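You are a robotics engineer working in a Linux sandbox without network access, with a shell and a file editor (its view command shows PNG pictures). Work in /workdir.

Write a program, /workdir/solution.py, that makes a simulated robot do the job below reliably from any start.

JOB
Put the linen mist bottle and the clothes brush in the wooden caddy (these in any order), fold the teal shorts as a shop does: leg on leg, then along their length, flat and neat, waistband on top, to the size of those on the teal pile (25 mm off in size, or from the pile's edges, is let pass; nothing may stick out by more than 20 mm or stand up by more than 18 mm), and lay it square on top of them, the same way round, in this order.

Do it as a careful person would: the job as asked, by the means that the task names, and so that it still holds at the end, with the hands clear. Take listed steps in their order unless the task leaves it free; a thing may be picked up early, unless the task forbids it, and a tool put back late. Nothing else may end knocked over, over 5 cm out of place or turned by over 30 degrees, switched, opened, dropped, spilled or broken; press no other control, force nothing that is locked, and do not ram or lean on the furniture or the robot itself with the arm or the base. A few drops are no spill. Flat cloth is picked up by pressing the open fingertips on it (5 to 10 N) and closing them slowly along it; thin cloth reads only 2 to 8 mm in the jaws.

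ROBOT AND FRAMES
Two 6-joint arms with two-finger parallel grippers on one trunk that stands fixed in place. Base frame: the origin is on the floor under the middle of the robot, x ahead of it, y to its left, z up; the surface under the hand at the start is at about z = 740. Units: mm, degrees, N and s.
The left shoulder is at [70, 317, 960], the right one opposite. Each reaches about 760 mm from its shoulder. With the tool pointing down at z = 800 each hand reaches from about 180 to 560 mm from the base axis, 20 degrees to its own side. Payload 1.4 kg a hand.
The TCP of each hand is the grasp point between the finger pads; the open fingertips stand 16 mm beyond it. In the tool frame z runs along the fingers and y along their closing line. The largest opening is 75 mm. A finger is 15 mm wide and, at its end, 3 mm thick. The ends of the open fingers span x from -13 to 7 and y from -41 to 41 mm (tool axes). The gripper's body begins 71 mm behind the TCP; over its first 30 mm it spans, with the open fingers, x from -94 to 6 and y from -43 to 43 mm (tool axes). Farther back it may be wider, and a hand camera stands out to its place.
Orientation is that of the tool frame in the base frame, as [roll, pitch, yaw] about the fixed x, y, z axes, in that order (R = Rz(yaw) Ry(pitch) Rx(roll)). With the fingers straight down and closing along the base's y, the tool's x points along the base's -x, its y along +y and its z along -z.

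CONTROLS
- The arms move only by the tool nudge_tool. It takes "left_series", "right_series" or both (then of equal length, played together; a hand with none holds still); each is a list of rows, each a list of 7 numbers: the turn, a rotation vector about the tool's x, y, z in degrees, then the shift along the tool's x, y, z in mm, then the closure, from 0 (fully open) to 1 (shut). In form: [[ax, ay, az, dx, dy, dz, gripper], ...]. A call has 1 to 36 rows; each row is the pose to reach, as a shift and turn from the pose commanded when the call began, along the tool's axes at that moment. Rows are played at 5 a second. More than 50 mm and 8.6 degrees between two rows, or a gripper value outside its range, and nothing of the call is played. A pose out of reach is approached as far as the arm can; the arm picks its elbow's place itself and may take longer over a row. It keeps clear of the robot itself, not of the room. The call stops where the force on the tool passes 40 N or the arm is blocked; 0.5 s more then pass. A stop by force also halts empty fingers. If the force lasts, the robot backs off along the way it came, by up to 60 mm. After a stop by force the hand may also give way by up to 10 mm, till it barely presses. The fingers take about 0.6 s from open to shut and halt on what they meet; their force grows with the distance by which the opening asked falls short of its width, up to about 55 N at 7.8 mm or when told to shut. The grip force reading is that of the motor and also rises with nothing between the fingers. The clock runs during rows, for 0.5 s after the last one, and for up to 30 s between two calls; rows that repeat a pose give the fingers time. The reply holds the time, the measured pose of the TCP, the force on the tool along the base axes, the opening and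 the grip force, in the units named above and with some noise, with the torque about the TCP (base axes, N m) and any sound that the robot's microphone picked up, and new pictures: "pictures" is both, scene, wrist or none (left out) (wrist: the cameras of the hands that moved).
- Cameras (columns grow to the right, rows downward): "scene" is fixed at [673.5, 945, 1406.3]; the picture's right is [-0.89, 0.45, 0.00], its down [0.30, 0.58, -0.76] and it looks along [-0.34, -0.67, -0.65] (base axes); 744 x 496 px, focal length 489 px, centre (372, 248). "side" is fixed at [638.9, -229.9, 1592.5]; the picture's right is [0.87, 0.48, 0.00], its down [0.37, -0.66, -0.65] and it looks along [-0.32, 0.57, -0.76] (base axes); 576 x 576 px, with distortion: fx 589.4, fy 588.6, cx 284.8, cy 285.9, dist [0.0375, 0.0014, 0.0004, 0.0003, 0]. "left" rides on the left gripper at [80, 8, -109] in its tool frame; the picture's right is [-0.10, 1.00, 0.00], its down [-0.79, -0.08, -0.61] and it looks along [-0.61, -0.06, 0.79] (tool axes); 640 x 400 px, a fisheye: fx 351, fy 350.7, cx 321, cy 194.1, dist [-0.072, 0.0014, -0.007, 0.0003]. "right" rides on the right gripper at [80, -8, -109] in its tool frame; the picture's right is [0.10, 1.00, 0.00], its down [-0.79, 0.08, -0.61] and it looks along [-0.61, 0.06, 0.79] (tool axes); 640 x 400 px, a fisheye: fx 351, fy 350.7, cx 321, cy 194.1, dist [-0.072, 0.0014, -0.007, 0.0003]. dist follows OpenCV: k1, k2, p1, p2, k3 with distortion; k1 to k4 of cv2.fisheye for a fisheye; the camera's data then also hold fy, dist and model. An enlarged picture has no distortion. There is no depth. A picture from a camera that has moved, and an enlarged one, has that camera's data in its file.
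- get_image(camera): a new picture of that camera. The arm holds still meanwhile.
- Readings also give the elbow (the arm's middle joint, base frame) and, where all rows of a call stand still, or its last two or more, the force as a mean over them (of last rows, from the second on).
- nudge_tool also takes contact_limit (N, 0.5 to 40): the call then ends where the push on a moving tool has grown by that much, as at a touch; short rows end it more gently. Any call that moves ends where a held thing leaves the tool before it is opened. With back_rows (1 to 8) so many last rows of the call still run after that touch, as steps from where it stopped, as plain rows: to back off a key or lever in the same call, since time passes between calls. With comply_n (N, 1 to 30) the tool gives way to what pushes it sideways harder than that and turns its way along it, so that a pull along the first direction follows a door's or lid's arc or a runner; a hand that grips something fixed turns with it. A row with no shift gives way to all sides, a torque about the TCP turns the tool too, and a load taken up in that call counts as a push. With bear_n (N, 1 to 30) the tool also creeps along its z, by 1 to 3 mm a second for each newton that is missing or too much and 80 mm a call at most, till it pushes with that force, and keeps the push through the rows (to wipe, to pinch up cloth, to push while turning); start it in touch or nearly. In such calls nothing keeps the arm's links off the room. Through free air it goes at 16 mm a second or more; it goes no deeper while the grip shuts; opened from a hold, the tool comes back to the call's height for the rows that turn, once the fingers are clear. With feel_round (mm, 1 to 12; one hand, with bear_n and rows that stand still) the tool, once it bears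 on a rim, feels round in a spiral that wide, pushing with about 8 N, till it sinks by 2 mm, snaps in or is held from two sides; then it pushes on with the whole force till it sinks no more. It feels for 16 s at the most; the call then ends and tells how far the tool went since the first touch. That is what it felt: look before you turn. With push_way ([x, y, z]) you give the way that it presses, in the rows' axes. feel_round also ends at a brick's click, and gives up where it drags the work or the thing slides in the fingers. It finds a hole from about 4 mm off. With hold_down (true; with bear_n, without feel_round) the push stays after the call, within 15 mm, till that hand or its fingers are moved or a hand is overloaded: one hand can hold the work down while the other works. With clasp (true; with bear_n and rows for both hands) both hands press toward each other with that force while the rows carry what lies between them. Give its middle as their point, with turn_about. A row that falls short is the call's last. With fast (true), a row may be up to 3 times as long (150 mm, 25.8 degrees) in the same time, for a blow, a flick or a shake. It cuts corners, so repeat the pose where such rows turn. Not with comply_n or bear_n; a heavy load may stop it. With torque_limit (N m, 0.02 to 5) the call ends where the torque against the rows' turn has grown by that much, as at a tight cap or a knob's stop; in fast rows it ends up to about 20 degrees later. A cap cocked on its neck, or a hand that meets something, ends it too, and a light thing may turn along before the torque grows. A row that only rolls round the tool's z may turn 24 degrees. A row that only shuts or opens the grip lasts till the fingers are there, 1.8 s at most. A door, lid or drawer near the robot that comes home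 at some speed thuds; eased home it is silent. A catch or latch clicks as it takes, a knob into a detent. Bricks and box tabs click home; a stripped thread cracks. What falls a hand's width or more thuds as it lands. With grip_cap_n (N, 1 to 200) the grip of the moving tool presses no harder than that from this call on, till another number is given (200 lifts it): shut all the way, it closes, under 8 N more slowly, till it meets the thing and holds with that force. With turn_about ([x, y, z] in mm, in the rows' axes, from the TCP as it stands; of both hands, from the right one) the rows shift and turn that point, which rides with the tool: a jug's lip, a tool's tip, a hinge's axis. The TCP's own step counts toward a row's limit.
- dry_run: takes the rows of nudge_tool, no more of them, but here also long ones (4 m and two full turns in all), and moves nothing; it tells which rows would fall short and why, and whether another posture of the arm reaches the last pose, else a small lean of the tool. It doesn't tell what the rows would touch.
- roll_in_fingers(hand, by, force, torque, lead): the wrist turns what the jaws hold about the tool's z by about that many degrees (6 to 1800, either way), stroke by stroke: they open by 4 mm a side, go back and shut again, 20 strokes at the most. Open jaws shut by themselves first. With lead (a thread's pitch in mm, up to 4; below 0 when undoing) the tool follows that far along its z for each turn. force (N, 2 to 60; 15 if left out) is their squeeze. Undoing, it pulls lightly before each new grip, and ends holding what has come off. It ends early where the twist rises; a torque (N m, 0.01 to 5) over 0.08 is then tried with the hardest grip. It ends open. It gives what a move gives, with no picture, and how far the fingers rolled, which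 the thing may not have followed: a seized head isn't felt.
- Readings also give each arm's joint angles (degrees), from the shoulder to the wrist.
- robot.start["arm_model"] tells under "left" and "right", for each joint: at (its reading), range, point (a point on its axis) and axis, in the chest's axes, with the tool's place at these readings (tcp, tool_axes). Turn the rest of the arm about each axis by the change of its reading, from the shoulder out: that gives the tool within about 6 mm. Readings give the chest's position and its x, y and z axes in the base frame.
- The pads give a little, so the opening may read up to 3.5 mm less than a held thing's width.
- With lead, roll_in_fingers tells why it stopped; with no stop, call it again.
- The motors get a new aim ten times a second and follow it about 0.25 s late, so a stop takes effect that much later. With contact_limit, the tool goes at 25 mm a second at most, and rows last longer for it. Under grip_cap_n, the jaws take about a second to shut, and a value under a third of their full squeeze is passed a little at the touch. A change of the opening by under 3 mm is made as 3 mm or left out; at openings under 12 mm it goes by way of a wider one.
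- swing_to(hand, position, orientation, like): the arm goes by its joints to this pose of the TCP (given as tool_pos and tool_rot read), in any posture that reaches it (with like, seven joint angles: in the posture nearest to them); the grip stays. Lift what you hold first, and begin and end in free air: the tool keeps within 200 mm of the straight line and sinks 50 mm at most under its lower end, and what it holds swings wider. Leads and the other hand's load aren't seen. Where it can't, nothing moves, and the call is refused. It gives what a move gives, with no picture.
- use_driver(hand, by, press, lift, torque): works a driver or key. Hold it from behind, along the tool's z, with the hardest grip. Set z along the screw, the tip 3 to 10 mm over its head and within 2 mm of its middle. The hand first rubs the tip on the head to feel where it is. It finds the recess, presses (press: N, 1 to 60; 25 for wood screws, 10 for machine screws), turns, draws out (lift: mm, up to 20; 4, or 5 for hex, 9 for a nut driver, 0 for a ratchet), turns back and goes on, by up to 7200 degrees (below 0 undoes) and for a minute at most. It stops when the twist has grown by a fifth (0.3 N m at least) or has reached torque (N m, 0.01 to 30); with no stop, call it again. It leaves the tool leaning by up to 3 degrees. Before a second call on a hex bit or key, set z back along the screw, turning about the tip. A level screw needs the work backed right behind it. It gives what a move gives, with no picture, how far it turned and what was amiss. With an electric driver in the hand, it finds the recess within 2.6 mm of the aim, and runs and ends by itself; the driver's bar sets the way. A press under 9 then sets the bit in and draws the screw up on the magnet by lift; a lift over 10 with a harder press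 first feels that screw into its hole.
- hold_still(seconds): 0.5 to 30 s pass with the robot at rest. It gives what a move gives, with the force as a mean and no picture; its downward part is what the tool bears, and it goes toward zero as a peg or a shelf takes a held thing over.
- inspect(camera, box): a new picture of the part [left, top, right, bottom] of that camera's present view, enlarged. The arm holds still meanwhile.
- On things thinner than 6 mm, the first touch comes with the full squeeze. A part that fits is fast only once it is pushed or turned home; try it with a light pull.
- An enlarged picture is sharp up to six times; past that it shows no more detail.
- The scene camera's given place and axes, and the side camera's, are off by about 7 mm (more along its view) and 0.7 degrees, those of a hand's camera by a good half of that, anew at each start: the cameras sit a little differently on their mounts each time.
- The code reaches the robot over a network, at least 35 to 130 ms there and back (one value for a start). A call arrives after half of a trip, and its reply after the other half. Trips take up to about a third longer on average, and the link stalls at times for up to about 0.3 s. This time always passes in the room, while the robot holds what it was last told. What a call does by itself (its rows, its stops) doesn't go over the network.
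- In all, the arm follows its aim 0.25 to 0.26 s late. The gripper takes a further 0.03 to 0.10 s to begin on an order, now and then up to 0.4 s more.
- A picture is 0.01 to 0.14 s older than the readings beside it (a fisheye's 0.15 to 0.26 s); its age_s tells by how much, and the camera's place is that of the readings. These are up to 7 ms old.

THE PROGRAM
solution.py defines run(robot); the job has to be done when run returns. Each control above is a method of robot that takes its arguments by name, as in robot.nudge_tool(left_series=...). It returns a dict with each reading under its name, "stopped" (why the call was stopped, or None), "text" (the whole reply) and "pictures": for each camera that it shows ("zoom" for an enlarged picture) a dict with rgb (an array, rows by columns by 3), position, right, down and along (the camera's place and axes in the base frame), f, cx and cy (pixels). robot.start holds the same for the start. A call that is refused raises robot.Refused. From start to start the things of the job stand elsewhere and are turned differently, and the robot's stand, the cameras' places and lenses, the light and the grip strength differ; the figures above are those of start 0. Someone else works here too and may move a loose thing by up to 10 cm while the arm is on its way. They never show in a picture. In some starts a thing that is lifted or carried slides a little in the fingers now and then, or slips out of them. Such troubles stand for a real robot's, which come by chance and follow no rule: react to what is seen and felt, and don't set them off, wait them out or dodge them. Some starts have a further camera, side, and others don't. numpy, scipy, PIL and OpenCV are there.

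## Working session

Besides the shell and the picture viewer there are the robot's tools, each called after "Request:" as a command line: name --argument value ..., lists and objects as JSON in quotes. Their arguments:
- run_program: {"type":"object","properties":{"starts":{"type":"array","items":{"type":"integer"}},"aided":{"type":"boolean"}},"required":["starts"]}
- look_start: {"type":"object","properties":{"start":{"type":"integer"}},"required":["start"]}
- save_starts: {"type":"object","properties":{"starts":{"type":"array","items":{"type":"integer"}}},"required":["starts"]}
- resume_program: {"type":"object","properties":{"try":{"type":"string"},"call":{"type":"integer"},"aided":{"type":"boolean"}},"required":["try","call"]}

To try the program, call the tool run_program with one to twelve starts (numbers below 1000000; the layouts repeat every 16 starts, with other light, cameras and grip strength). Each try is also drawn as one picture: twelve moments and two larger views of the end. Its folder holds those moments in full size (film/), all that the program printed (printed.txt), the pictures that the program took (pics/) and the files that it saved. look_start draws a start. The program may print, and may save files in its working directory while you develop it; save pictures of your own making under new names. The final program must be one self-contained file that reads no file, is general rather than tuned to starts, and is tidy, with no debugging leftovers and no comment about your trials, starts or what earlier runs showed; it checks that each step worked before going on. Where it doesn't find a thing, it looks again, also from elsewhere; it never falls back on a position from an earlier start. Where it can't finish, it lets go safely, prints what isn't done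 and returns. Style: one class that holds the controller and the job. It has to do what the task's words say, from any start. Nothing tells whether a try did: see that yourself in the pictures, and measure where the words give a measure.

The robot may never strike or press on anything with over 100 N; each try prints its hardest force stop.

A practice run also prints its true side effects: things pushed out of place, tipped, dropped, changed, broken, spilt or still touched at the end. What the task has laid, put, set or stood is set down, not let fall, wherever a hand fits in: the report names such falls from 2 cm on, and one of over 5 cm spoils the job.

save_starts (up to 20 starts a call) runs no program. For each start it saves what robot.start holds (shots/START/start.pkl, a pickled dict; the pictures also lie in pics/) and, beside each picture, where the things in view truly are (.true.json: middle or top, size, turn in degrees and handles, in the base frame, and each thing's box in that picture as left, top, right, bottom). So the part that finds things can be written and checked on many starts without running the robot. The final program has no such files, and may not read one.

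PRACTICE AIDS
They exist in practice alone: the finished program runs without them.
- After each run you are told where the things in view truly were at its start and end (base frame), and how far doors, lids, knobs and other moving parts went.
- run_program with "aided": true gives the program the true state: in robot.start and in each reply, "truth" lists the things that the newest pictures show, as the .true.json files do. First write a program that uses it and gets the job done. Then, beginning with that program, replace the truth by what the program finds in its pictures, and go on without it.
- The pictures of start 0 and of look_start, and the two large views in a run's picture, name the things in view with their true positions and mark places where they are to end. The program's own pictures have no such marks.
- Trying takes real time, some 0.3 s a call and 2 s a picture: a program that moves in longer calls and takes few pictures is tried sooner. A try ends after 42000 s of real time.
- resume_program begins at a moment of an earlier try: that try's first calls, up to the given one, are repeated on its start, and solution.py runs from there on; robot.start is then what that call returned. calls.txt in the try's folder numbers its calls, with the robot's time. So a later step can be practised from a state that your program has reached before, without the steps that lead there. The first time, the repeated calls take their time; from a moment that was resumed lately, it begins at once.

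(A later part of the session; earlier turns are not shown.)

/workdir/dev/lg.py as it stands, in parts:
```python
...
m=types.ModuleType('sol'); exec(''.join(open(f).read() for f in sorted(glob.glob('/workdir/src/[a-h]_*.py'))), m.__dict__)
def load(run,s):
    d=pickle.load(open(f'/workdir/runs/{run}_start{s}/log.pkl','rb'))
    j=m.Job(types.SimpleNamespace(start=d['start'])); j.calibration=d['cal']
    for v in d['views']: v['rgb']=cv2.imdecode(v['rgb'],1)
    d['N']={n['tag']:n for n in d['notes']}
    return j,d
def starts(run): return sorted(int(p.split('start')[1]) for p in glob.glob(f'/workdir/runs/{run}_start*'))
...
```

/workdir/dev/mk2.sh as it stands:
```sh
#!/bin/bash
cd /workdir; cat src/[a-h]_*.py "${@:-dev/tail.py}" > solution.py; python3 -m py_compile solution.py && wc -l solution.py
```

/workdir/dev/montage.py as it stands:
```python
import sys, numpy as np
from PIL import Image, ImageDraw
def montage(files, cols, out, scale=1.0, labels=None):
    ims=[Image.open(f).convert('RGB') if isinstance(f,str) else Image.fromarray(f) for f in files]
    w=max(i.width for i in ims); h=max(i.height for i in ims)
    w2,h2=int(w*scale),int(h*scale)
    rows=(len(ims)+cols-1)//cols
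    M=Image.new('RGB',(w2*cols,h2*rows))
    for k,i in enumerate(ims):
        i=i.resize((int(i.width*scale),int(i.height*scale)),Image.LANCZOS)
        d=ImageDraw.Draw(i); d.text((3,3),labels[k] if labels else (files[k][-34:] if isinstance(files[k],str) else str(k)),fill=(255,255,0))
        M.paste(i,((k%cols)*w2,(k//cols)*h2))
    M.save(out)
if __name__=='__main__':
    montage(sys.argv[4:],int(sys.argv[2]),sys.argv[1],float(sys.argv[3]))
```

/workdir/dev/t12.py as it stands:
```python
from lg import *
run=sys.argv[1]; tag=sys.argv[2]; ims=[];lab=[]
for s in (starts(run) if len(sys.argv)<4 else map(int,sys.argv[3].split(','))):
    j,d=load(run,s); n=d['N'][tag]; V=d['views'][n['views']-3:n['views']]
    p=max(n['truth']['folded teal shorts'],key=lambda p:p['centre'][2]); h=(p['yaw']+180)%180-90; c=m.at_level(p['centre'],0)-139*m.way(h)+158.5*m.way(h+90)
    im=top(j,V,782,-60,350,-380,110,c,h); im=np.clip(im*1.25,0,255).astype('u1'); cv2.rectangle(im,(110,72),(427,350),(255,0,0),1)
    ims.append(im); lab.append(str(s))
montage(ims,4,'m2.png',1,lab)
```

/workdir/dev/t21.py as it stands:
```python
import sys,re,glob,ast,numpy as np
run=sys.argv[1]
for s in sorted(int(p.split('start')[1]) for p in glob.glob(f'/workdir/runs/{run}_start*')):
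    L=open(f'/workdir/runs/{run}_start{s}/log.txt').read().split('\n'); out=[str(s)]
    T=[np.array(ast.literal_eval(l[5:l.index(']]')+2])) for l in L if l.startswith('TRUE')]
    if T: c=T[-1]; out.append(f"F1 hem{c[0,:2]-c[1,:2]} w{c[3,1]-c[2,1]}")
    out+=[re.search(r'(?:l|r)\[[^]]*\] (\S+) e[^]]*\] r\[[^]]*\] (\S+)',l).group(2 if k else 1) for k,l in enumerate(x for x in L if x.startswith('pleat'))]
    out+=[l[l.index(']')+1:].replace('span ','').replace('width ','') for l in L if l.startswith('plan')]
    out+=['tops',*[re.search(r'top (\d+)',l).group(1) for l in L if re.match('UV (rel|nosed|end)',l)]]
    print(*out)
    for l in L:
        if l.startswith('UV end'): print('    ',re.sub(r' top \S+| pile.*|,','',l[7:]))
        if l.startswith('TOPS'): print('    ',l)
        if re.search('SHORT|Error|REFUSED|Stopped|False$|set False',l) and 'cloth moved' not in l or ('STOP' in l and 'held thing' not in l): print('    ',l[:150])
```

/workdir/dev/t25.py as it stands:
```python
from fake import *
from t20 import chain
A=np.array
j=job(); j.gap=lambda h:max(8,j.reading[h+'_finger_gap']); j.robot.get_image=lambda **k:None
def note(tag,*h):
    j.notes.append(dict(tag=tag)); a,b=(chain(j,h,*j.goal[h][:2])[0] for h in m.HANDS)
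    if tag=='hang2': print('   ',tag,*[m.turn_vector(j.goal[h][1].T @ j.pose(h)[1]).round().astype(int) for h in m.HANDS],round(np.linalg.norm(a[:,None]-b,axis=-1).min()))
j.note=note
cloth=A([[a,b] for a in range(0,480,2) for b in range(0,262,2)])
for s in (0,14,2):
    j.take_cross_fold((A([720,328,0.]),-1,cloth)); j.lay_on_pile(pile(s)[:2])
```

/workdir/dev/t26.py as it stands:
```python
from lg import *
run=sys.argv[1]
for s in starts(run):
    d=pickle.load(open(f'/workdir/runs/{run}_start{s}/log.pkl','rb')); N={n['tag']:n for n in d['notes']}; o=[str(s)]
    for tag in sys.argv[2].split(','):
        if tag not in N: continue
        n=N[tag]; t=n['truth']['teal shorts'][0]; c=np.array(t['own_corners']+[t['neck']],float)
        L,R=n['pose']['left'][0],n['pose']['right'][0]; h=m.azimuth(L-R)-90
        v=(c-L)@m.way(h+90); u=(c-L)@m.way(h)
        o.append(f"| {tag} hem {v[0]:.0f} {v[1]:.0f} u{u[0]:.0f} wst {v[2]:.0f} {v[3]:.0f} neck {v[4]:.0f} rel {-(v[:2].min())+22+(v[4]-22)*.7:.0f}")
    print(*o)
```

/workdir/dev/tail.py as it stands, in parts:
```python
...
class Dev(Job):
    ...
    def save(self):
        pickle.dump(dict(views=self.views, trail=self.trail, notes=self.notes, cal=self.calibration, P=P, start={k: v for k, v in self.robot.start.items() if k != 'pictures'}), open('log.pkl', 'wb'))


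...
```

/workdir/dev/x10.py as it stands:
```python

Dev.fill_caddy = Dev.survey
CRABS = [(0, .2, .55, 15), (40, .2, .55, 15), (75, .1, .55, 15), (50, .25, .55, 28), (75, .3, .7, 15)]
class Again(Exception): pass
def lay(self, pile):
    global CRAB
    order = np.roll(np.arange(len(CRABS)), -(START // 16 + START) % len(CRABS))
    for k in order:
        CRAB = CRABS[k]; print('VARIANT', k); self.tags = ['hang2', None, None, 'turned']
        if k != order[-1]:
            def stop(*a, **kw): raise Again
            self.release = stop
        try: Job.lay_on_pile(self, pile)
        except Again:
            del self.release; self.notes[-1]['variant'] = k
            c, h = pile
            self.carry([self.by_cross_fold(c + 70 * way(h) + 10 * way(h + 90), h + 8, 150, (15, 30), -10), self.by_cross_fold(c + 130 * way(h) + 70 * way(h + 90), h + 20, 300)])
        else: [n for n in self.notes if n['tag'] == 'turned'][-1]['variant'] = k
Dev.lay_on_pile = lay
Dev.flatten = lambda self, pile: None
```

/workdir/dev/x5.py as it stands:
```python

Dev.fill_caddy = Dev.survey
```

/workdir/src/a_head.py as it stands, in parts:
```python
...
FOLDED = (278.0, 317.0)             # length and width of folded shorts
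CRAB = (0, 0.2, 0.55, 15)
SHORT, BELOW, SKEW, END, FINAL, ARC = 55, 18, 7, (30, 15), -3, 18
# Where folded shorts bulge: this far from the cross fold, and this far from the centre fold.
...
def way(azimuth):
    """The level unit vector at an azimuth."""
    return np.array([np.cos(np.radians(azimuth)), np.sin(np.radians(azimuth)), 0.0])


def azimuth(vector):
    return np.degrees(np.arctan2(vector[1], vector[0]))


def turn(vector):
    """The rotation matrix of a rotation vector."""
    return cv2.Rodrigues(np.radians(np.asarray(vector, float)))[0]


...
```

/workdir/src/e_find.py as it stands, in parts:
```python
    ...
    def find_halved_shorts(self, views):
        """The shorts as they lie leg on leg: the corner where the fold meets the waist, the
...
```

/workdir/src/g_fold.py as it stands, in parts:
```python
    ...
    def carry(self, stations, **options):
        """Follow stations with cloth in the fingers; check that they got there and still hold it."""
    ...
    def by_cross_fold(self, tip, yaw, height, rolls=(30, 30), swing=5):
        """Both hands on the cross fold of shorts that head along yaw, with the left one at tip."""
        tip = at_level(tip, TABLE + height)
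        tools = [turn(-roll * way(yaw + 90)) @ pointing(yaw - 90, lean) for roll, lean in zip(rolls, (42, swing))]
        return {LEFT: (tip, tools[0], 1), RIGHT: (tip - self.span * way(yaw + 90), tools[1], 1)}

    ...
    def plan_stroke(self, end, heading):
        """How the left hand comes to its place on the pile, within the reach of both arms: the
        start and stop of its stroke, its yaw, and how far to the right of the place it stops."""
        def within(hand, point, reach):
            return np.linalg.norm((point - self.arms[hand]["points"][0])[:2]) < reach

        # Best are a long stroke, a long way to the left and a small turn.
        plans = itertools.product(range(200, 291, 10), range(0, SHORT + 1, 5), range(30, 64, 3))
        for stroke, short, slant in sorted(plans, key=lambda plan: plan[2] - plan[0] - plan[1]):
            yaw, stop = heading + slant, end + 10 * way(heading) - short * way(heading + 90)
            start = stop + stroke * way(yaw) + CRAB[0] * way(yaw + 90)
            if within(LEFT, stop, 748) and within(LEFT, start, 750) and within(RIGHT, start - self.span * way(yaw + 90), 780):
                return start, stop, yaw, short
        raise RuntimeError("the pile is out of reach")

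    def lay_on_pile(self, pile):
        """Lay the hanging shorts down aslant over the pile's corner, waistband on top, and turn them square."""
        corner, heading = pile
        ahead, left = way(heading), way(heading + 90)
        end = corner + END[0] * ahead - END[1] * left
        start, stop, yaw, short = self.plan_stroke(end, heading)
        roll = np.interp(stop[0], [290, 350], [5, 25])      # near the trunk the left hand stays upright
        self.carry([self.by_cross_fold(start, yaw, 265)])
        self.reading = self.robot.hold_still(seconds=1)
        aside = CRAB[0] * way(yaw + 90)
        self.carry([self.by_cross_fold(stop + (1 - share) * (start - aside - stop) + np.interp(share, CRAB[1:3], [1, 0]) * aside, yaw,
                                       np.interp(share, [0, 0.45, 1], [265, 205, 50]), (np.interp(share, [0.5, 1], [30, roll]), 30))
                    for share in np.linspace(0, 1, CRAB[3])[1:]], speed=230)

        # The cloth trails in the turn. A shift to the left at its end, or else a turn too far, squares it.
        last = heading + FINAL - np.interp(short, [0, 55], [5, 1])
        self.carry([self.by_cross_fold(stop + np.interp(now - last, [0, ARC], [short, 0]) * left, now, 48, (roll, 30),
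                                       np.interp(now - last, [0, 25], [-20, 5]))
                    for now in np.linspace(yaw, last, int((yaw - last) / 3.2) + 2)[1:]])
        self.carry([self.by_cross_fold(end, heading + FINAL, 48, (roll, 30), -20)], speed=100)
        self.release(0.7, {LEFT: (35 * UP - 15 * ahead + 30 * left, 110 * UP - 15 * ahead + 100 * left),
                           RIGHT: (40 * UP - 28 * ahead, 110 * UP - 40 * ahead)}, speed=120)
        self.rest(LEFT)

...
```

```bash
cd /workdir/dev
cat > t29.py <<'EOF'
from lg import *
run=sys.argv[1]; A={}
for s in starts(run):
    d=pickle.load(open(f'/workdir/runs/{run}_start{s}/log.pkl','rb')); o={}
    for i,n in enumerate(n for n in d['notes'] if 'variant' in n):
        t=n['truth']['teal shorts'][0]; c=np.array(t['own_corners']+[t['neck']],float)
        L,R=n['pose']['left'][0],n['pose']['right'][0]; h=m.azimuth(L-R)-90
        v=(c-L)@m.way(h+90); u=(c-L)@m.way(h); rel=-(v[:2].min())+22+(v[4]-22)*.7
        o[n['variant']]=f"#{i} {v[:2].min():.0f} {v[4]:3.0f} {rel:.0f} u{u[:2].max():.0f} {u[4]:.0f}"; A.setdefault(n['variant'],[]).append([v[:2].min(),v[4],rel,u[:2].max(),u[4],i])
    print(s,*[o[k] for k in sorted(o)],sep=' | ')
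for k in sorted(A): print(k,np.mean(A[k],0).round(),np.std(A[k],0).round())
B=np.vstack([A[k] for k in A]); print([B[B[:,5]==i,:5].mean(0).round() for i in range(len(A))])
EOF
python3 t29.py 059; grep -h "STOP\|SHORT\|Stopped" ../runs/059_start*/log.txt | grep -v "held thing" | cut -c1-150
```

```text
64 | #2 -278  22 301 u172 241 | #3 -275  23 297 u171 242 | #4 -271  21 292 u176 242 | #0 -277  27 302 u174 239 | #1 -273  24 296 u174 240
65 | #1 -265  26 290 u177 242 | #2 -265  23 288 u178 243 | #3 -265  23 288 u179 242 | #4 -267  23 289 u181 242 | #0 -258  31 286 u179 237
67 | #4 -274  18 294 u183 243 | #0 -273  21 294 u181 242 | #1 -270  20 291 u182 242 | #2 -273  20 294 u179 243 | #3 -263  22 284 u182 243
70 | #1 -269   7 281 u184 251 | #2 -267   2 275 u184 253 | #3 -265  -2 271 u184 252 | #4 -265   0 272 u184 252 | #0 -256   7 267 u185 251
73 | #3 -269  16 287 u183 251 | #4 -262  18 281 u185 249 | #0 -259  22 281 u188 245 | #1 -258  23 280 u187 243 | #2 -263  23 286 u185 241
74 | #2 -283  20 303 u165 254 | #3 -280  18 299 u167 255 | #4 -278  16 296 u168 257 | #0 -278  26 303 u161 249 | #1 -280  20 301 u163 251
77 | #4 -267  16 284 u177 243 | #0 -268  17 287 u177 243 | #1 -266  13 281 u174 244 | #2 -264  14 281 u175 244 | #3 -256  16 273 u178 244
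78 | #3 -254  18 273 u177 243 | #4 -249  21 270 u180 243 | #0 -255  27 281 u171 240 | #1 -251  21 272 u176 242 | #2 -245  20 266 u173 244
0 [-270.   18.  289.  177.  246.    2.] [8. 5. 9. 6. 5. 1.]
1 [-267.   18.  286.  178.  246.    2.] [ 9.  6. 10.  6.  5.  1.]
2 [-266.   17.  285.  178.  245.    2.] [7. 8. 8. 6. 5. 2.]
3 [-267.   19.  287.  177.  244.    2.] [ 9.  8. 12.  7.  4.  1.]
4 [-262.   20.  282.  177.  244.    2.] [10.  7. 12.  7.  5.  1.]
[array([-266.,   22.,  288.,  177.,  243.]), array([-266.,   19.,  287.,  177.,  245.]), array([-267.,   18.,  287.,  176.,  245.]), array([-266.,   17.,  284.,  178.,  246.]), array([-267.,   16.,  285.,  179.,  246.])]
```

```bash
cd /workdir/dev; cat > t30.py <<'EOF'
from lg import *
rows=[]
for run in sys.argv[1].split(','):
  for s in starts(run):
    d=pickle.load(open(f'/workdir/runs/{run}_start{s}/log.pkl','rb')); N={n['tag']:n for n in d['notes']}
    T=[n for n in d['notes'] if n['tag']=='turned']
    if not T: continue
    def rel(n,tn):
        t=tn['truth']['teal shorts'][0]; c=np.array(t['own_corners']+[t['neck']],float)
        L,R=n['pose']['left'][0],n['pose']['right'][0]; h=m.azimuth(L-R)-90
        return (c-L)@m.way(h),(c-L)@m.way(h+90),np.linalg.norm((L-R)[:2])
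    P=[n for n in d['notes'] if n['tag']=='pleat'][-1]
    u0,v0,sp0=rel(P,N.get('leg',N.get('halved'))); u,v,sp=rel(T[0],T[0])
    r=[sp0,sp,v0[:2].min(),v0[4],u0[:2].mean(),u0[4],u0[2:4].mean()-u0[4],v[:2].min(),v[:2].mean(),v[4],u[:2].mean(),u[4],u[2:4].mean()-u[4],-v[:2].min()+22+(v[4]-22)*.7]
    rows.append(r); print(run,f'{s:2d}',*[f'{x:4.0f}' for x in r])
R=np.array(rows); names='sp0 sp hem0 neck0 uhem0 uneck0 slant0 hem hemmean neck uhem uneck slant rel'.split()
print(names); C=np.corrcoef(R.T)
for k in (7,9,13): print(names[k],dict(zip(names,C[k].round(1).tolist())))
EOF
python3 t30.py 056,057,058,059
```

```text
056  0  185  195 -292   60 -198  253   17 -265 -259   28  178  231    7  291
056  1  184  189 -289   59 -194  256   17 -282 -281   25  155  237   -1  307
056  2  180  192 -289   64 -202  245   20 -255 -253   28  167  213   10  281
056  3  185  195 -294   61 -190  247   27 -260 -256   16  156  227    6  278
056  4  179  193 -290   63 -195  252   19 -256 -253   33  160  224   15  285
056  5  185  190 -293   65 -193  253   18 -274 -269   22  170  236   -4  296
056  7  182  190 -298   68 -188  251   23 -279 -269   22  156  240   -2  301
056  9  187  188 -297   58 -203  242   21 -264 -263   13  176  231   -4  279
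056 12  193  197 -309   62 -178  256   25 -284 -280   10  152  240    2  298
056 14  186  185 -296   54 -190  257   15 -239 -238   14  179  237   -7  255
057  0  208  219 -287   52 -202  255   13 -267 -255   35  170  231   15  298
057  1  207  216 -285   46 -205  262    6 -275 -273   26  163  238    6  300
057  2  212  221 -290   49 -206  254   12 -286 -283   14  158  246    2  303
057  3  210  214 -287   49 -202  257   11 -264 -263   16  164  235   -2  282
057  4  206  218 -279   57 -203  256   12 -280 -280   35  171  242    9  311
057  5  210  219 -290   50 -201  259   11 -280 -279   25  165  238    7  304
057  7  209  214 -288   57 -198  254   15 -272 -271   31  165  241    4  300
057  9  215  221 -290   42 -211  249   13 -271 -268   17  176  230    5  290
057 10  208  220 -290   63 -185  260   18 -252 -250   45  159  229   23  290
057 12  208  216 -294   50 -197  261   11 -263 -251   27  164  231   11  288
057 14  209  211 -288   54 -196  259   12 -248 -246   26  170  227    3  273
058 48  215  229 -277   40 -203  262    9 -271 -267    5  179  256   -6  281
058 49  209  216 -280   40 -203  268    5 -272 -271   13  168  253   -6  288
058 50  211  224 -277   43 -209  263    5 -284 -283   25  169  249    2  308
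058 51  210  219 -278   37 -207  269    1 -272 -270   -5  164  254  -18  275
058 54  210  218 -283   37 -202  269    4 -273 -272   -5  178  252   -4  276
058 56  216  225 -289   47 -199  258   15 -283 -280   20  172  248   12  303
058 57  212  220 -283   45 -212  255    7 -275 -273   15  187  243   -1  292
058 58  208  218 -278   54 -194  268   11 -273 -272   27  155  251    6  299
058 59  210  212 -286   45 -209  259    6 -271 -269   27  172  231    6  296
058 61  209  220 -286   49 -198  266    9 -281 -274   10  168  250   -2  294
058 62  209  210 -286   52 -197  262   11 -245 -241   40  165  226   13  280
058 63  209  219 -282   46 -202  260   12 -271 -270   27  169  241    7  297
059 64  210  221 -281   45 -206  261    7 -277 -267   27  172  239    8  302
059 65  207  220 -285   50 -201  264    8 -258 -244   31  146  237    6  286
059 67  217  222 -293   42 -200  263    9 -273 -266   21  172  242    3  294
059 70  209  215 -274   40 -207  270    2 -256 -235    7  154  251  -10  267
059 73  214  222 -281   42 -209  260    8 -259 -257   22  178  245    2  281
059 74  216  223 -305   50 -181  258   20 -278 -278   26  148  249   16  303
059 77  212  219 -285   49 -202  263    8 -268 -261   17  168  243   -1  287
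059 78  206  215 -277   50 -199  270    5 -255 -255   27  165  240    5  281
['sp0', 'sp', 'hem0', 'neck0', 'uhem0', 'uneck0', 'slant0', 'hem', 'hemmean', 'neck', 'uhem', 'uneck', 'slant', 'rel']
hem {'sp0': -0.2, 'sp': -0.3, 'hem0': 0.0, 'neck0': 0.2, 'uhem0': 0.1, 'uneck0': -0.0, 'slant0': 0.0, 'hem': 1.0, 'hemmean': 0.9, 'neck': 0.2, 'uhem': 0.1, 'uneck': -0.5, 'slant': 0.1, 'rel': -0.8}
neck {'sp0': -0.1, 'sp': -0.0, 'hem0': -0.1, 'neck0': 0.5, 'uhem0': 0.2, 'uneck0': -0.2, 'slant0': 0.3, 'hem': 0.2, 'hemmean': 0.2, 'neck': 1.0, 'uhem': -0.2, 'uneck': -0.6, 'slant': 0.8, 'rel': 0.4}
rel {'sp0': 0.2, 'sp': 0.2, 'hem0': -0.1, 'neck0': 0.2, 'uhem0': 0.0, 'uneck0': -0.1, 'slant0': 0.1, 'hem': -0.8, 'hemmean': -0.8, 'neck': 0.4, 'uhem': -0.2, 'uneck': 0.1, 'slant': 0.4, 'rel': 1.0}
```

```bash
cd /workdir/dev
cat > t31.py <<'EOF'
from lg import *
rows=[]
for run in sys.argv[1].split(','):
  for s in starts(run):
    j,d=load(run,s); N=d['N']; n=N.get('leg',N.get('halved')); V=d['views'][n['views']-5:n['views']]
    corner,h,cl=j.find_halved_shorts(V); p=corner-cl[:,:1]*m.way(h)-cl[:,1:]*m.way(h+90)
    def ext(a):
        x=p@m.way(a); return p[x>x.max()-8].mean(0)
    nk,hm=ext(45),ext(-135)
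    c=np.array(n['truth']['teal shorts'][0]['own_corners']+[n['truth']['teal shorts'][0]['neck']],float)
    dv=m.azimuth(nk-hm); dt=m.azimuth(c[4]-c[:2].mean(0))
    q=p-p.mean(0); w,e=np.linalg.eigh(q[:,:2].T@q[:,:2]); pca=(m.azimuth(e[:,1])+90)%180-90
    P=[n for n in d['notes'] if n['tag']=='pleat'][-1]; L,R=P['pose']['left'][0],P['pose']['right'][0]; hh=m.azimuth(L-R)-90
    T=[n for n in d['notes'] if n['tag']=='turned'][0]; t=T['truth']['teal shorts'][0]; c2=np.array(t['own_corners']+[t['neck']],float)
    L2,R2=T['pose']['left'][0],T['pose']['right'][0]; v=(c2-L2)@m.way(m.azimuth(L2-R2))
    want={'057':12,'058':7,'059':7}[run]
    rows.append([h,dv,dt,pca,hh,hh-h+np.degrees(want/225),-v[:2].min()+22+(v[4]-22)*.7,(run,s) not in [('057',k) for k in (0,3,10,12,14)]+[('058',62),('058',51)],*(nk-c[4])[:2],*(hm-c[:2].mean(0))[:2],*(corner-c[4])[:2]])
R=np.array(rows,float); np.save('/tmp/R.npy',R); print('h dv dt pca hh hh-want rel');print(R.mean(0).round(1)); print(R.std(0).round(1))
print('dv-dt',np.std(R[:,1]-R[:,2]),'h-dt',np.std(R[:,0]-R[:,2]),'pca-dt',np.std(R[:,3]-R[:,2]))
G=R[R[:,7]>0]
for k,nm in enumerate(('h','dv','dt','pca')):
    x=G[:,k]-G[:,4]; f=np.polyfit(x,G[:,6],1); print(nm,x.mean().round(1),x.std().round(1),f.round(1),np.std(G[:,6]-np.polyval(f,x)).round(1),G[:,6].std().round(1),G[:,6].mean().round())
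EOF
python3 t31.py 057,058,059
```

```text
h dv dt pca hh hh-want rel
[ -1.3  30.9  31.2  11.1  -4.3  -0.9 291.3   0.8 -14.5  -7.9   2.    5.4  -9.2  -1.7]
[ 1.3  1.3  1.4  1.2  1.8  0.7 11.   0.4  5.1  3.9  1.9  1.6  4.4  3.6]
dv-dt 0.39608149388193303 h-dt 0.5864561532926511 pca-dt 0.5311678386306635
h 2.9 0.8 [  6.2 275.6] 9.4 10.7 294.0
dv 35.0 1.2 [  4.6 132.1] 9.3 10.7 294.0
dt 35.3 1.1 [ 5.7 92.6] 8.5 10.7 294.0
pca 15.2 1.4 [  3.7 237. ] 9.3 10.7 294.0
```

```bash
cd /workdir; python3 - <<'EOF'
p='/workdir/src/g_fold.py'; s=open(p).read()
s=s.replace(" + CRAB[0] * way(yaw + 90)","")
a=s.index("        aside = CRAB[0]"); b=s.index("        # The cloth trails in the turn.")
s=s[:a]+'''        self.carry([self.by_cross_fold(start + share * (stop - start), yaw, np.interp(share, [0, 0.45, 1], [265, 205, 50]),
                                       (np.interp(share, [0.5, 1], [30, roll]), 30))
                    for share in np.linspace(0, 1, 15)[1:]], speed=230)

'''+s[b:]
open(p,'w').write(s)
p='/workdir/src/a_head.py'; s=open(p).read()
s=s.replace("CRAB = (0, 0.2, 0.55, 15)\n","").replace("55, 18, 7, (30, 15), -3, 18","55, 23, 20, (30, 15), -3, 18")
open(p,'w').write(s)
EOF
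for f in runs/0{35,41,42,43,58}_start*/log.txt; do grep -H -B2 -A3 "STOP.*held thing" $f | grep -v "crotch\|waist\|pinch\|pleat\|seam\|pile\|last" | grep -A2 "STOP.*\(before\|picked\|over\|brush\|bottle\)" | sed -E 's/ e\[[^]]*\]//g; s/runs.//; s/.log.txt//' | cut -c1-140; done; grep -ih "slip\|dropp\|fell\|fall" runs/0*/printed.txt | head
```

```text
041_start23:  STOP 108 before stopped in row 3 (left hand): the held thing left the tool; 
041_start23-   watch [0. 0. 0.] 0.0
041_start23-over 110 t 125 w 192 l[273 536 797] 0.0/13 r[393 115 982] 75.0/0
041_start24:  STOP 101 before stopped in row 3 (left hand): the held thing left the tool; 
041_start24-   watch [0. 0. 0.] 0.0
041_start24-over 103 t 121 w 170 l[329 569 796] 0.0/43 r[399 109 973] 75.0/0
058_start49:  STOP 58 picked stopped in row 3 (left hand): the held thing left the tool; 
058_start49-set 62 t 66 w 101 l[289 454 930] 74.9/0 r[389 119 980] 74.9/0
058_start49-   set False (array([526., 524.,   0.]), 36) None
--
058_start49:  STOP 116 picked stopped in row 3 (left hand): the held thing left the tool; 
058_start49-set 120 t 139 w 256 l[295 545 931] 74.6/0 r[389 119 980] 74.9/0
058_start49-   set False (array([526., 522.,   0.]), 36) [540. 568.   0.]
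left hand would fall short: row 1 (row 1: joint 4 at its end (1 is at the shoulder); short by 554.0 mm and 0.0 degrees; no clear posture reaches the last pose from here)
['stopped', 'text', 'left hand would fall short', 'truth', 'pictures']
every row is in reach right hand would fall short: row 2 (row 2: the arm would meet the other arm; short by 370.0 mm and 0.0 degrees; another posture of the arm reaches the last pose)
left hand would fall short: row 3 (row 3: the arm would meet the other arm; short by 40.0 mm and 3.0 degrees; another posture of the arm reaches the last pose)
```

```bash
cd /workdir
dev/mk2.sh dev/tail.py dev/x5.py; cd dev; python3 t25.py | grep -v pinched | cut -c1-150
```

```text
1153 solution.py
plan [ 474. -251.    0.] -10 60 290 55 span 230
    hang2 [ -4 -18   1] [-44 -49  -3] 233
plan [ 505. -228.    0.] -18 60 250 55 span 230
    hang2 [ -9 -25   1] [-47 -42   1] 250
plan [ 282. -281.    0.] 6 30 290 55 span 230
    hang2 [-2 -8  0] [-12 -11   2] 240
```

Request:
run_program --starts '[80,81,83,84,85,86,87,92,94]' --aided true

```text
start 80: the program ran to its end; ended at 296 s after 194 calls; force stops 0; side effects: none; picture: runs/060_start80/film.png
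truly, at the start (base frame, mm): linen mist bottle middle [353.0, 447.0, 799.0], turned -89.0 degrees; wooden caddy top [592.0, 499.0, 746.0], turned -76.0 degrees; clothes brush middle [378.0, 565.0, 754.0], turned -31.0 degrees; teal shorts middle [458.0, 100.0, 743.0], its own corners (two of the hem, then the upper outer ends) [[220.0, 417.0, 746.0], [220.0, -217.0, 746.0], [700.0, -98.0, 747.0], [699.0, 295.0, 751.0]], the middle of its top edge [700.0, 100.0, 742.0], 100% lying open; wooden caddy middle [592.0, 499.0, 757.0], turned -76.0 degrees
truly, at the end (base frame, mm): linen mist bottle middle [353.0, 447.0, 799.0], turned -89.0 degrees; wooden caddy top [592.0, 499.0, 746.0], turned -76.0 degrees; clothes brush middle [378.0, 565.0, 754.0], turned -31.0 degrees; teal shorts middle [549.0, -405.0, 781.0], its own corners (two of the hem, then the upper outer ends) [[582.0, -586.0, 769.0], [561.0, -577.0, 773.0], [694.0, -485.0, 792.0], [695.0, -481.0, 771.0]], the middle of its top edge [719.0, -295.0, 777.0], 30% lying open; folded teal shorts middle [556.0, -411.0, 764.0], turned -100.0 degrees; folded teal shorts middle [550.0, -414.0, 748.0], turned -102.0 degrees; wooden caddy middle [592.0, 499.0, 757.0], turned -76.0 degrees

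start 81: the program ran to its end; ended at 293 s after 194 calls; force stops 0; side effects: none; picture: runs/060_start81/film.png
truly, at the start (base frame, mm): linen mist bottle middle [310.0, 467.0, 799.0], turned -114.0 degrees; wooden caddy top [531.0, 526.0, 746.0], turned -54.0 degrees; clothes brush middle [329.0, 539.0, 754.0], turned -16.0 degrees; teal shorts middle [458.0, 100.0, 743.0], its own corners (two of the hem, then the upper outer ends) [[220.0, 417.0, 746.0], [220.0, -217.0, 746.0], [700.0, -98.0, 747.0], [699.0, 295.0, 751.0]], the middle of its top edge [700.0, 100.0, 742.0], 100% lying open; wooden caddy middle [531.0, 526.0, 757.0], turned -54.0 degrees
truly, at the end (base frame, mm): linen mist bottle middle [310.0, 467.0, 799.0], turned -114.0 degrees; wooden caddy top [531.0, 526.0, 746.0], turned -54.0 degrees; clothes brush middle [329.0, 539.0, 754.0], turned -16.0 degrees; teal shorts middle [442.0, -408.0, 780.0], its own corners (two of the hem, then the upper outer ends) [[522.0, -571.0, 772.0], [509.0, -578.0, 766.0], [585.0, -454.0, 784.0], [600.0, -427.0, 779.0]], the middle of its top edge [559.0, -262.0, 786.0], 30% lying open; folded teal shorts middle [463.0, -418.0, 764.0], turned -80.0 degrees; folded teal shorts middle [460.0, -425.0, 748.0], turned -83.0 degrees; wooden caddy middle [531.0, 526.0, 757.0], turned -54.0 degrees

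start 83: the program ran to its end; ended at 282 s after 194 calls; force stops 0; side effects: none; picture: runs/060_start83/film.png
truly, at the start (base frame, mm): linen mist bottle middle [280.0, 467.0, 799.0], turned -96.0 degrees; wooden caddy top [535.0, 512.0, 746.0], turned -124.0 degrees; clothes brush middle [284.0, 559.0, 754.0], turned 7.0 degrees; teal shorts middle [458.0, 100.0, 743.0], its own corners (two of the hem, then the upper outer ends) [[220.0, 417.0, 746.0], [220.0, -217.0, 746.0], [700.0, -98.0, 747.0], [699.0, 295.0, 751.0]], the middle of its top edge [700.0, 100.0, 742.0], 100% lying open; wooden caddy middle [535.0, 512.0, 757.0], turned -124.0 degrees
truly, at the end (base frame, mm): linen mist bottle middle [280.0, 467.0, 799.0], turned -96.0 degrees; wooden caddy top [535.0, 512.0, 746.0], turned -124.0 degrees; clothes brush middle [284.0, 559.0, 754.0], turned 7.0 degrees; teal shorts middle [568.0, -407.0, 780.0], its own corners (two of the hem, then the upper outer ends) [[636.0, -579.0, 772.0], [618.0, -570.0, 773.0], [727.0, -446.0, 791.0], [727.0, -439.0, 776.0]], the middle of its top edge [700.0, -253.0, 777.0], 30% lying open; wooden caddy middle [535.0, 512.0, 757.0], turned -124.0 degrees; folded teal shorts middle [581.0, -428.0, 764.0], turned -83.0 degrees; folded teal shorts middle [577.0, -437.0, 748.0], turned -86.0 degrees

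start 84: the program ran to its end; ended at 290 s after 194 calls; force stops 0; side effects: none; picture: runs/060_start84/film.png
truly, at the start (base frame, mm): linen mist bottle middle [400.0, 465.0, 799.0], turned -82.0 degrees; wooden caddy top [556.0, 512.0, 746.0], turned -114.0 degrees; clothes brush middle [377.0, 578.0, 754.0], turned 20.0 degrees; teal shorts middle [458.0, 100.0, 743.0], its own corners (two of the hem, then the upper outer ends) [[220.0, 417.0, 746.0], [220.0, -217.0, 746.0], [700.0, -98.0, 747.0], [699.0, 295.0, 751.0]], the middle of its top edge [700.0, 100.0, 742.0], 100% lying open
truly, at the end (base frame, mm): linen mist bottle middle [400.0, 465.0, 799.0], turned -82.0 degrees; wooden caddy top [556.0, 512.0, 746.0], turned -114.0 degrees; clothes brush middle [377.0, 578.0, 754.0], turned 20.0 degrees; teal shorts middle [547.0, -367.0, 780.0], its own corners (two of the hem, then the upper outer ends) [[651.0, -522.0, 772.0], [631.0, -527.0, 773.0], [708.0, -389.0, 791.0], [709.0, -382.0, 776.0]], the middle of its top edge [659.0, -201.0, 777.0], 31% lying open; folded teal shorts middle [560.0, -382.0, 764.0], turned -76.0 degrees; folded teal shorts middle [556.0, -387.0, 748.0], turned -79.0 degrees; wooden caddy middle [556.0, 512.0, 757.0], turned -114.0 degrees

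start 85: the program ran to its end; ended at 276 s after 195 calls; force stops 0; side effects: none; picture: runs/060_start85/film.png
truly, at the start (base frame, mm): linen mist bottle middle [456.0, 432.0, 799.0], turned -91.0 degrees; wooden caddy top [592.0, 512.0, 746.0], turned -68.0 degrees; clothes brush middle [263.0, 469.0, 754.0], turned -16.0 degrees; teal shorts middle [458.0, 100.0, 743.0], its own corners (two of the hem, then the upper outer ends) [[220.0, 417.0, 746.0], [220.0, -217.0, 746.0], [700.0, -98.0, 747.0], [699.0, 295.0, 751.0]], the middle of its top edge [700.0, 100.0, 742.0], 100% lying open
truly, at the end (base frame, mm): linen mist bottle middle [445.0, 417.0, 799.0], turned -96.0 degrees; wooden caddy top [592.0, 512.0, 746.0], turned -68.0 degrees; clothes brush middle [263.0, 469.0, 754.0], turned -16.0 degrees; teal shorts middle [494.0, -390.0, 780.0], its own corners (two of the hem, then the upper outer ends) [[522.0, -579.0, 770.0], [507.0, -575.0, 773.0], [640.0, -458.0, 796.0], [640.0, -455.0, 777.0]], the middle of its top edge [657.0, -266.0, 774.0], 31% lying open; folded teal shorts middle [497.0, -414.0, 764.0], turned -99.0 degrees; folded teal shorts middle [491.0, -417.0, 748.0], turned -102.0 degrees; wooden caddy middle [592.0, 512.0, 757.0], turned -68.0 degrees

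start 86: the program ran to its end; ended at 286 s after 194 calls; force stops 0; side effects: none; picture: runs/060_start86/film.png
truly, at the start (base frame, mm): linen mist bottle middle [367.0, 472.0, 799.0], turned -84.0 degrees; wooden caddy top [576.0, 516.0, 746.0], turned -61.0 degrees; clothes brush middle [351.0, 554.0, 754.0], turned -26.0 degrees; teal shorts middle [458.0, 100.0, 743.0], its own corners (two of the hem, then the upper outer ends) [[220.0, 417.0, 746.0], [220.0, -217.0, 746.0], [700.0, -98.0, 747.0], [699.0, 295.0, 751.0]], the middle of its top edge [700.0, 100.0, 742.0], 100% lying open
truly, at the end (base frame, mm): linen mist bottle middle [367.0, 472.0, 799.0], turned -84.0 degrees; wooden caddy top [576.0, 516.0, 746.0], turned -61.0 degrees; clothes brush middle [351.0, 554.0, 754.0], turned -26.0 degrees; teal shorts middle [520.0, -383.0, 780.0], its own corners (two of the hem, then the upper outer ends) [[592.0, -549.0, 774.0], [572.0, -557.0, 773.0], [669.0, -448.0, 784.0], [670.0, -424.0, 778.0]], the middle of its top edge [663.0, -253.0, 786.0], 30% lying open; folded teal shorts middle [537.0, -400.0, 764.0], turned -88.0 degrees; folded teal shorts middle [531.0, -414.0, 748.0], turned -91.0 degrees; wooden caddy middle [576.0, 516.0, 757.0], turned -61.0 degrees

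start 87: the program ran to its end; ended at 295 s after 194 calls; force stops 0; side effects: none; picture: runs/060_start87/film.png
truly, at the start (base frame, mm): linen mist bottle middle [301.0, 455.0, 799.0], turned -109.0 degrees; wooden caddy top [526.0, 516.0, 746.0], turned -63.0 degrees; clothes brush middle [266.0, 544.0, 754.0], turned -46.0 degrees; teal shorts middle [458.0, 100.0, 743.0], its own corners (two of the hem, then the upper outer ends) [[220.0, 417.0, 746.0], [220.0, -217.0, 746.0], [700.0, -98.0, 747.0], [699.0, 295.0, 751.0]], the middle of its top edge [700.0, 100.0, 742.0], 100% lying open; wooden caddy middle [526.0, 516.0, 757.0], turned -63.0 degrees
truly, at the end (base frame, mm): linen mist bottle middle [301.0, 455.0, 799.0], turned -109.0 degrees; wooden caddy top [526.0, 516.0, 746.0], turned -63.0 degrees; clothes brush middle [266.0, 544.0, 754.0], turned -46.0 degrees; teal shorts middle [418.0, -377.0, 781.0], its own corners (two of the hem, then the upper outer ends) [[437.0, -565.0, 774.0], [417.0, -562.0, 770.0], [553.0, -457.0, 795.0], [560.0, -451.0, 779.0]], the middle of its top edge [587.0, -266.0, 780.0], 31% lying open; folded teal shorts middle [429.0, -400.0, 764.0], turned -99.0 degrees; folded teal shorts middle [423.0, -404.0, 748.0], turned -102.0 degrees; wooden caddy middle [526.0, 516.0, 757.0], turned -63.0 degrees

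start 92: the program ran to its end; ended at 315 s after 194 calls; force stops 0; side effects: none; picture: runs/060_start92/film.png
truly, at the start (base frame, mm): linen mist bottle middle [367.0, 458.0, 799.0], turned -115.0 degrees; wooden caddy top [535.0, 533.0, 746.0], turned -56.0 degrees; clothes brush middle [363.0, 571.0, 754.0], turned -24.0 degrees; teal shorts middle [458.0, 100.0, 743.0], its own corners (two of the hem, then the upper outer ends) [[220.0, 417.0, 746.0], [220.0, -217.0, 746.0], [700.0, -98.0, 747.0], [699.0, 295.0, 751.0]], the middle of its top edge [700.0, 100.0, 742.0], 100% lying open; wooden caddy middle [535.0, 533.0, 757.0], turned -56.0 degrees
truly, at the end (base frame, mm): linen mist bottle middle [367.0, 458.0, 799.0], turned -115.0 degrees; wooden caddy top [535.0, 533.0, 746.0], turned -56.0 degrees; clothes brush middle [363.0, 571.0, 754.0], turned -24.0 degrees; teal shorts middle [509.0, -366.0, 780.0], its own corners (two of the hem, then the upper outer ends) [[581.0, -539.0, 776.0], [567.0, -532.0, 773.0], [664.0, -404.0, 790.0], [667.0, -398.0, 777.0]], the middle of its top edge [639.0, -211.0, 779.0], 31% lying open; folded teal shorts middle [528.0, -381.0, 764.0], turned -83.0 degrees; folded teal shorts middle [523.0, -391.0, 748.0], turned -86.0 degrees; wooden caddy middle [535.0, 533.0, 757.0], turned -56.0 degrees

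start 94: the program ran to its end; ended at 277 s after 194 calls; force stops 0; side effects: none; picture: runs/060_start94/film.png
truly, at the start (base frame, mm): linen mist bottle middle [365.0, 466.0, 799.0], turned -116.0 degrees; wooden caddy top [563.0, 515.0, 746.0], turned -88.0 degrees; clothes brush middle [352.0, 582.0, 754.0], turned 23.0 degrees; teal shorts middle [458.0, 100.0, 743.0], its own corners (two of the hem, then the upper outer ends) [[220.0, 417.0, 746.0], [220.0, -217.0, 746.0], [700.0, -98.0, 747.0], [699.0, 295.0, 751.0]], the middle of its top edge [700.0, 100.0, 742.0], 100% lying open; wooden caddy middle [563.0, 515.0, 757.0], turned -88.0 degrees
truly, at the end (base frame, mm): linen mist bottle middle [365.0, 466.0, 799.0], turned -116.0 degrees; wooden caddy top [563.0, 515.0, 746.0], turned -88.0 degrees; clothes brush middle [352.0, 582.0, 754.0], turned 23.0 degrees; teal shorts middle [554.0, -367.0, 781.0], its own corners (two of the hem, then the upper outer ends) [[559.0, -547.0, 774.0], [549.0, -540.0, 773.0], [679.0, -462.0, 796.0], [683.0, -458.0, 778.0]], the middle of its top edge [734.0, -278.0, 778.0], 30% lying open; folded teal shorts middle [565.0, -398.0, 764.0], turned -108.0 degrees; folded teal shorts middle [564.0, -397.0, 748.0], turned -110.0 degrees; wooden caddy middle [563.0, 515.0, 757.0], turned -88.0 degrees
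```

```bash
cd /workdir; python3 dev/t21.py 060 | grep -v TOPS; cd dev; python3 t26.py 060 turned; python3 t12.py 060 end
```

```text
80 F1 hem[-7  6] w0 4.6/55 8.0/25  -8.5 60 290 55 233 tops 816 803
     hem [195 -326 769] [173 -321 773] waist [288 -207 792] [288 -203 771] neck [279 -16 777] C [16 -30 789] [-2 -280 777] [195 -326 769] [279 -16 777]
81 F1 hem[-3  6] w12 9.3/58 7.2/26  11.0 30 290 55 229 tops 809 802
     hem [171 -319 772] [157 -324 766] waist [253 -215 784] [272 -191 779] neck [261 -22 786] C [263 -15 778] [13 -9 784] [-21 -261 769] [171 -319 772]
83 F1 hem[-6  0] w0 8.4/43 6.8/34  7.9 36 290 20 226 tops 806 795
     hem [175 -315 772] [158 -304 773] waist [282 -194 791] [283 -187 776] neck [278 1 777] C [278 1 777] [26 -4 792] [2 -267 770] [175 -315 772]
84 F1 hem[-8  7] w1 8.1/49 7.7/28  15.1 30 290 55 224 tops 802 795
       SHORT 130 turned left  row 1 (row 1: the arm is stretched; short by 0.0 mm and 4.0 degrees)
     hem [193 -316 772] [173 -316 773] waist [281 -201 791] [284 -195 776] neck [279 -7 777] C [279 -7 777] [17 -6 782] [0 -269 782] [193 -316 772]
85 F1 hem[-4  1] w4 7.8/47 6.7/32  -8.3 42 290 55 224 tops 805 796
       SHORT 122 pleat right row 12 (row 12: the arm is stretched; short by 9.0 mm and 1.0 degrees)
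       SHORT 124 hang2 left  row 10 (row 10: the arm is stretched; short by 9.0 mm and 1.0 degrees)
     hem [190 -318 770] [174 -316 773] waist [287 -180 796] [287 -177 777] neck [274 13 774] C [19 -7 789] [1 -266 777] [190 -318 770] [274 13 774]
86 F1 hem[-2  8] w13 8.4/39 7.0/33  3.2 36 290 55 232 tops 809 801
     hem [189 -309 774] [168 -317 773] waist [269 -211 784] [271 -187 778] neck [270 -16 786] C [270 -16 786] [14 -12 788] [-12 -272 775] [189 -309 774]
87 F1 hem[-8  8] w3 8.7/43 6.7/28  -10.5 33 290 55 229 tops 809 800
     hem [173 -320 774] [152 -320 770] waist [270 -195 795] [276 -188 779] neck [274 -1 780] C [19 -1 787] [-14 -253 772] [173 -320 774] [274 -1 780]
92 F1 hem[-9  7] w0 8.1/43 7.5/25  7.8 30 290 55 224 tops 805 799
       SHORT 130 turned left  row 1 (row 1: the arm can't take that pose from this posture; short by 0.0 mm and 5.0 degrees)
     hem [172 -322 776] [159 -313 773] waist [271 -198 790] [275 -192 777] neck [270 -3 779] C [270 -3 779] [15 -5 790] [-14 -263 771] [172 -322 776]
94 F1 hem[-7  9] w4 8.5/60 6.5/32  -16.8 63 260 55 227 tops 809 799
     hem [179 -302 774] [168 -298 773] waist [267 -184 796] [270 -179 778] neck [263 8 778] C [5 -6 796] [-7 -264 781] [179 -302 774] [263 8 778]
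80 | turned hem -298 -294 u168 wst -177 -174 neck 12 rel 313
81 | turned hem -283 -289 u148 wst -173 -154 neck 21 rel 310
83 | turned hem -282 -272 u156 wst -151 -148 neck 40 rel 316
84 | turned hem -283 -284 u172 wst -161 -157 neck 30 rel 312
85 | turned hem -288 -286 u160 wst -149 -144 neck 44 rel 325
86 | turned hem -274 -282 u167 wst -171 -149 neck 20 rel 303
87 | turned hem -288 -289 u155 wst -150 -147 neck 42 rel 325
92 | turned hem -286 -278 u154 wst -152 -150 neck 40 rel 320
94 | turned hem -272 -268 u154 wst -155 -147 neck 36 rel 304
```

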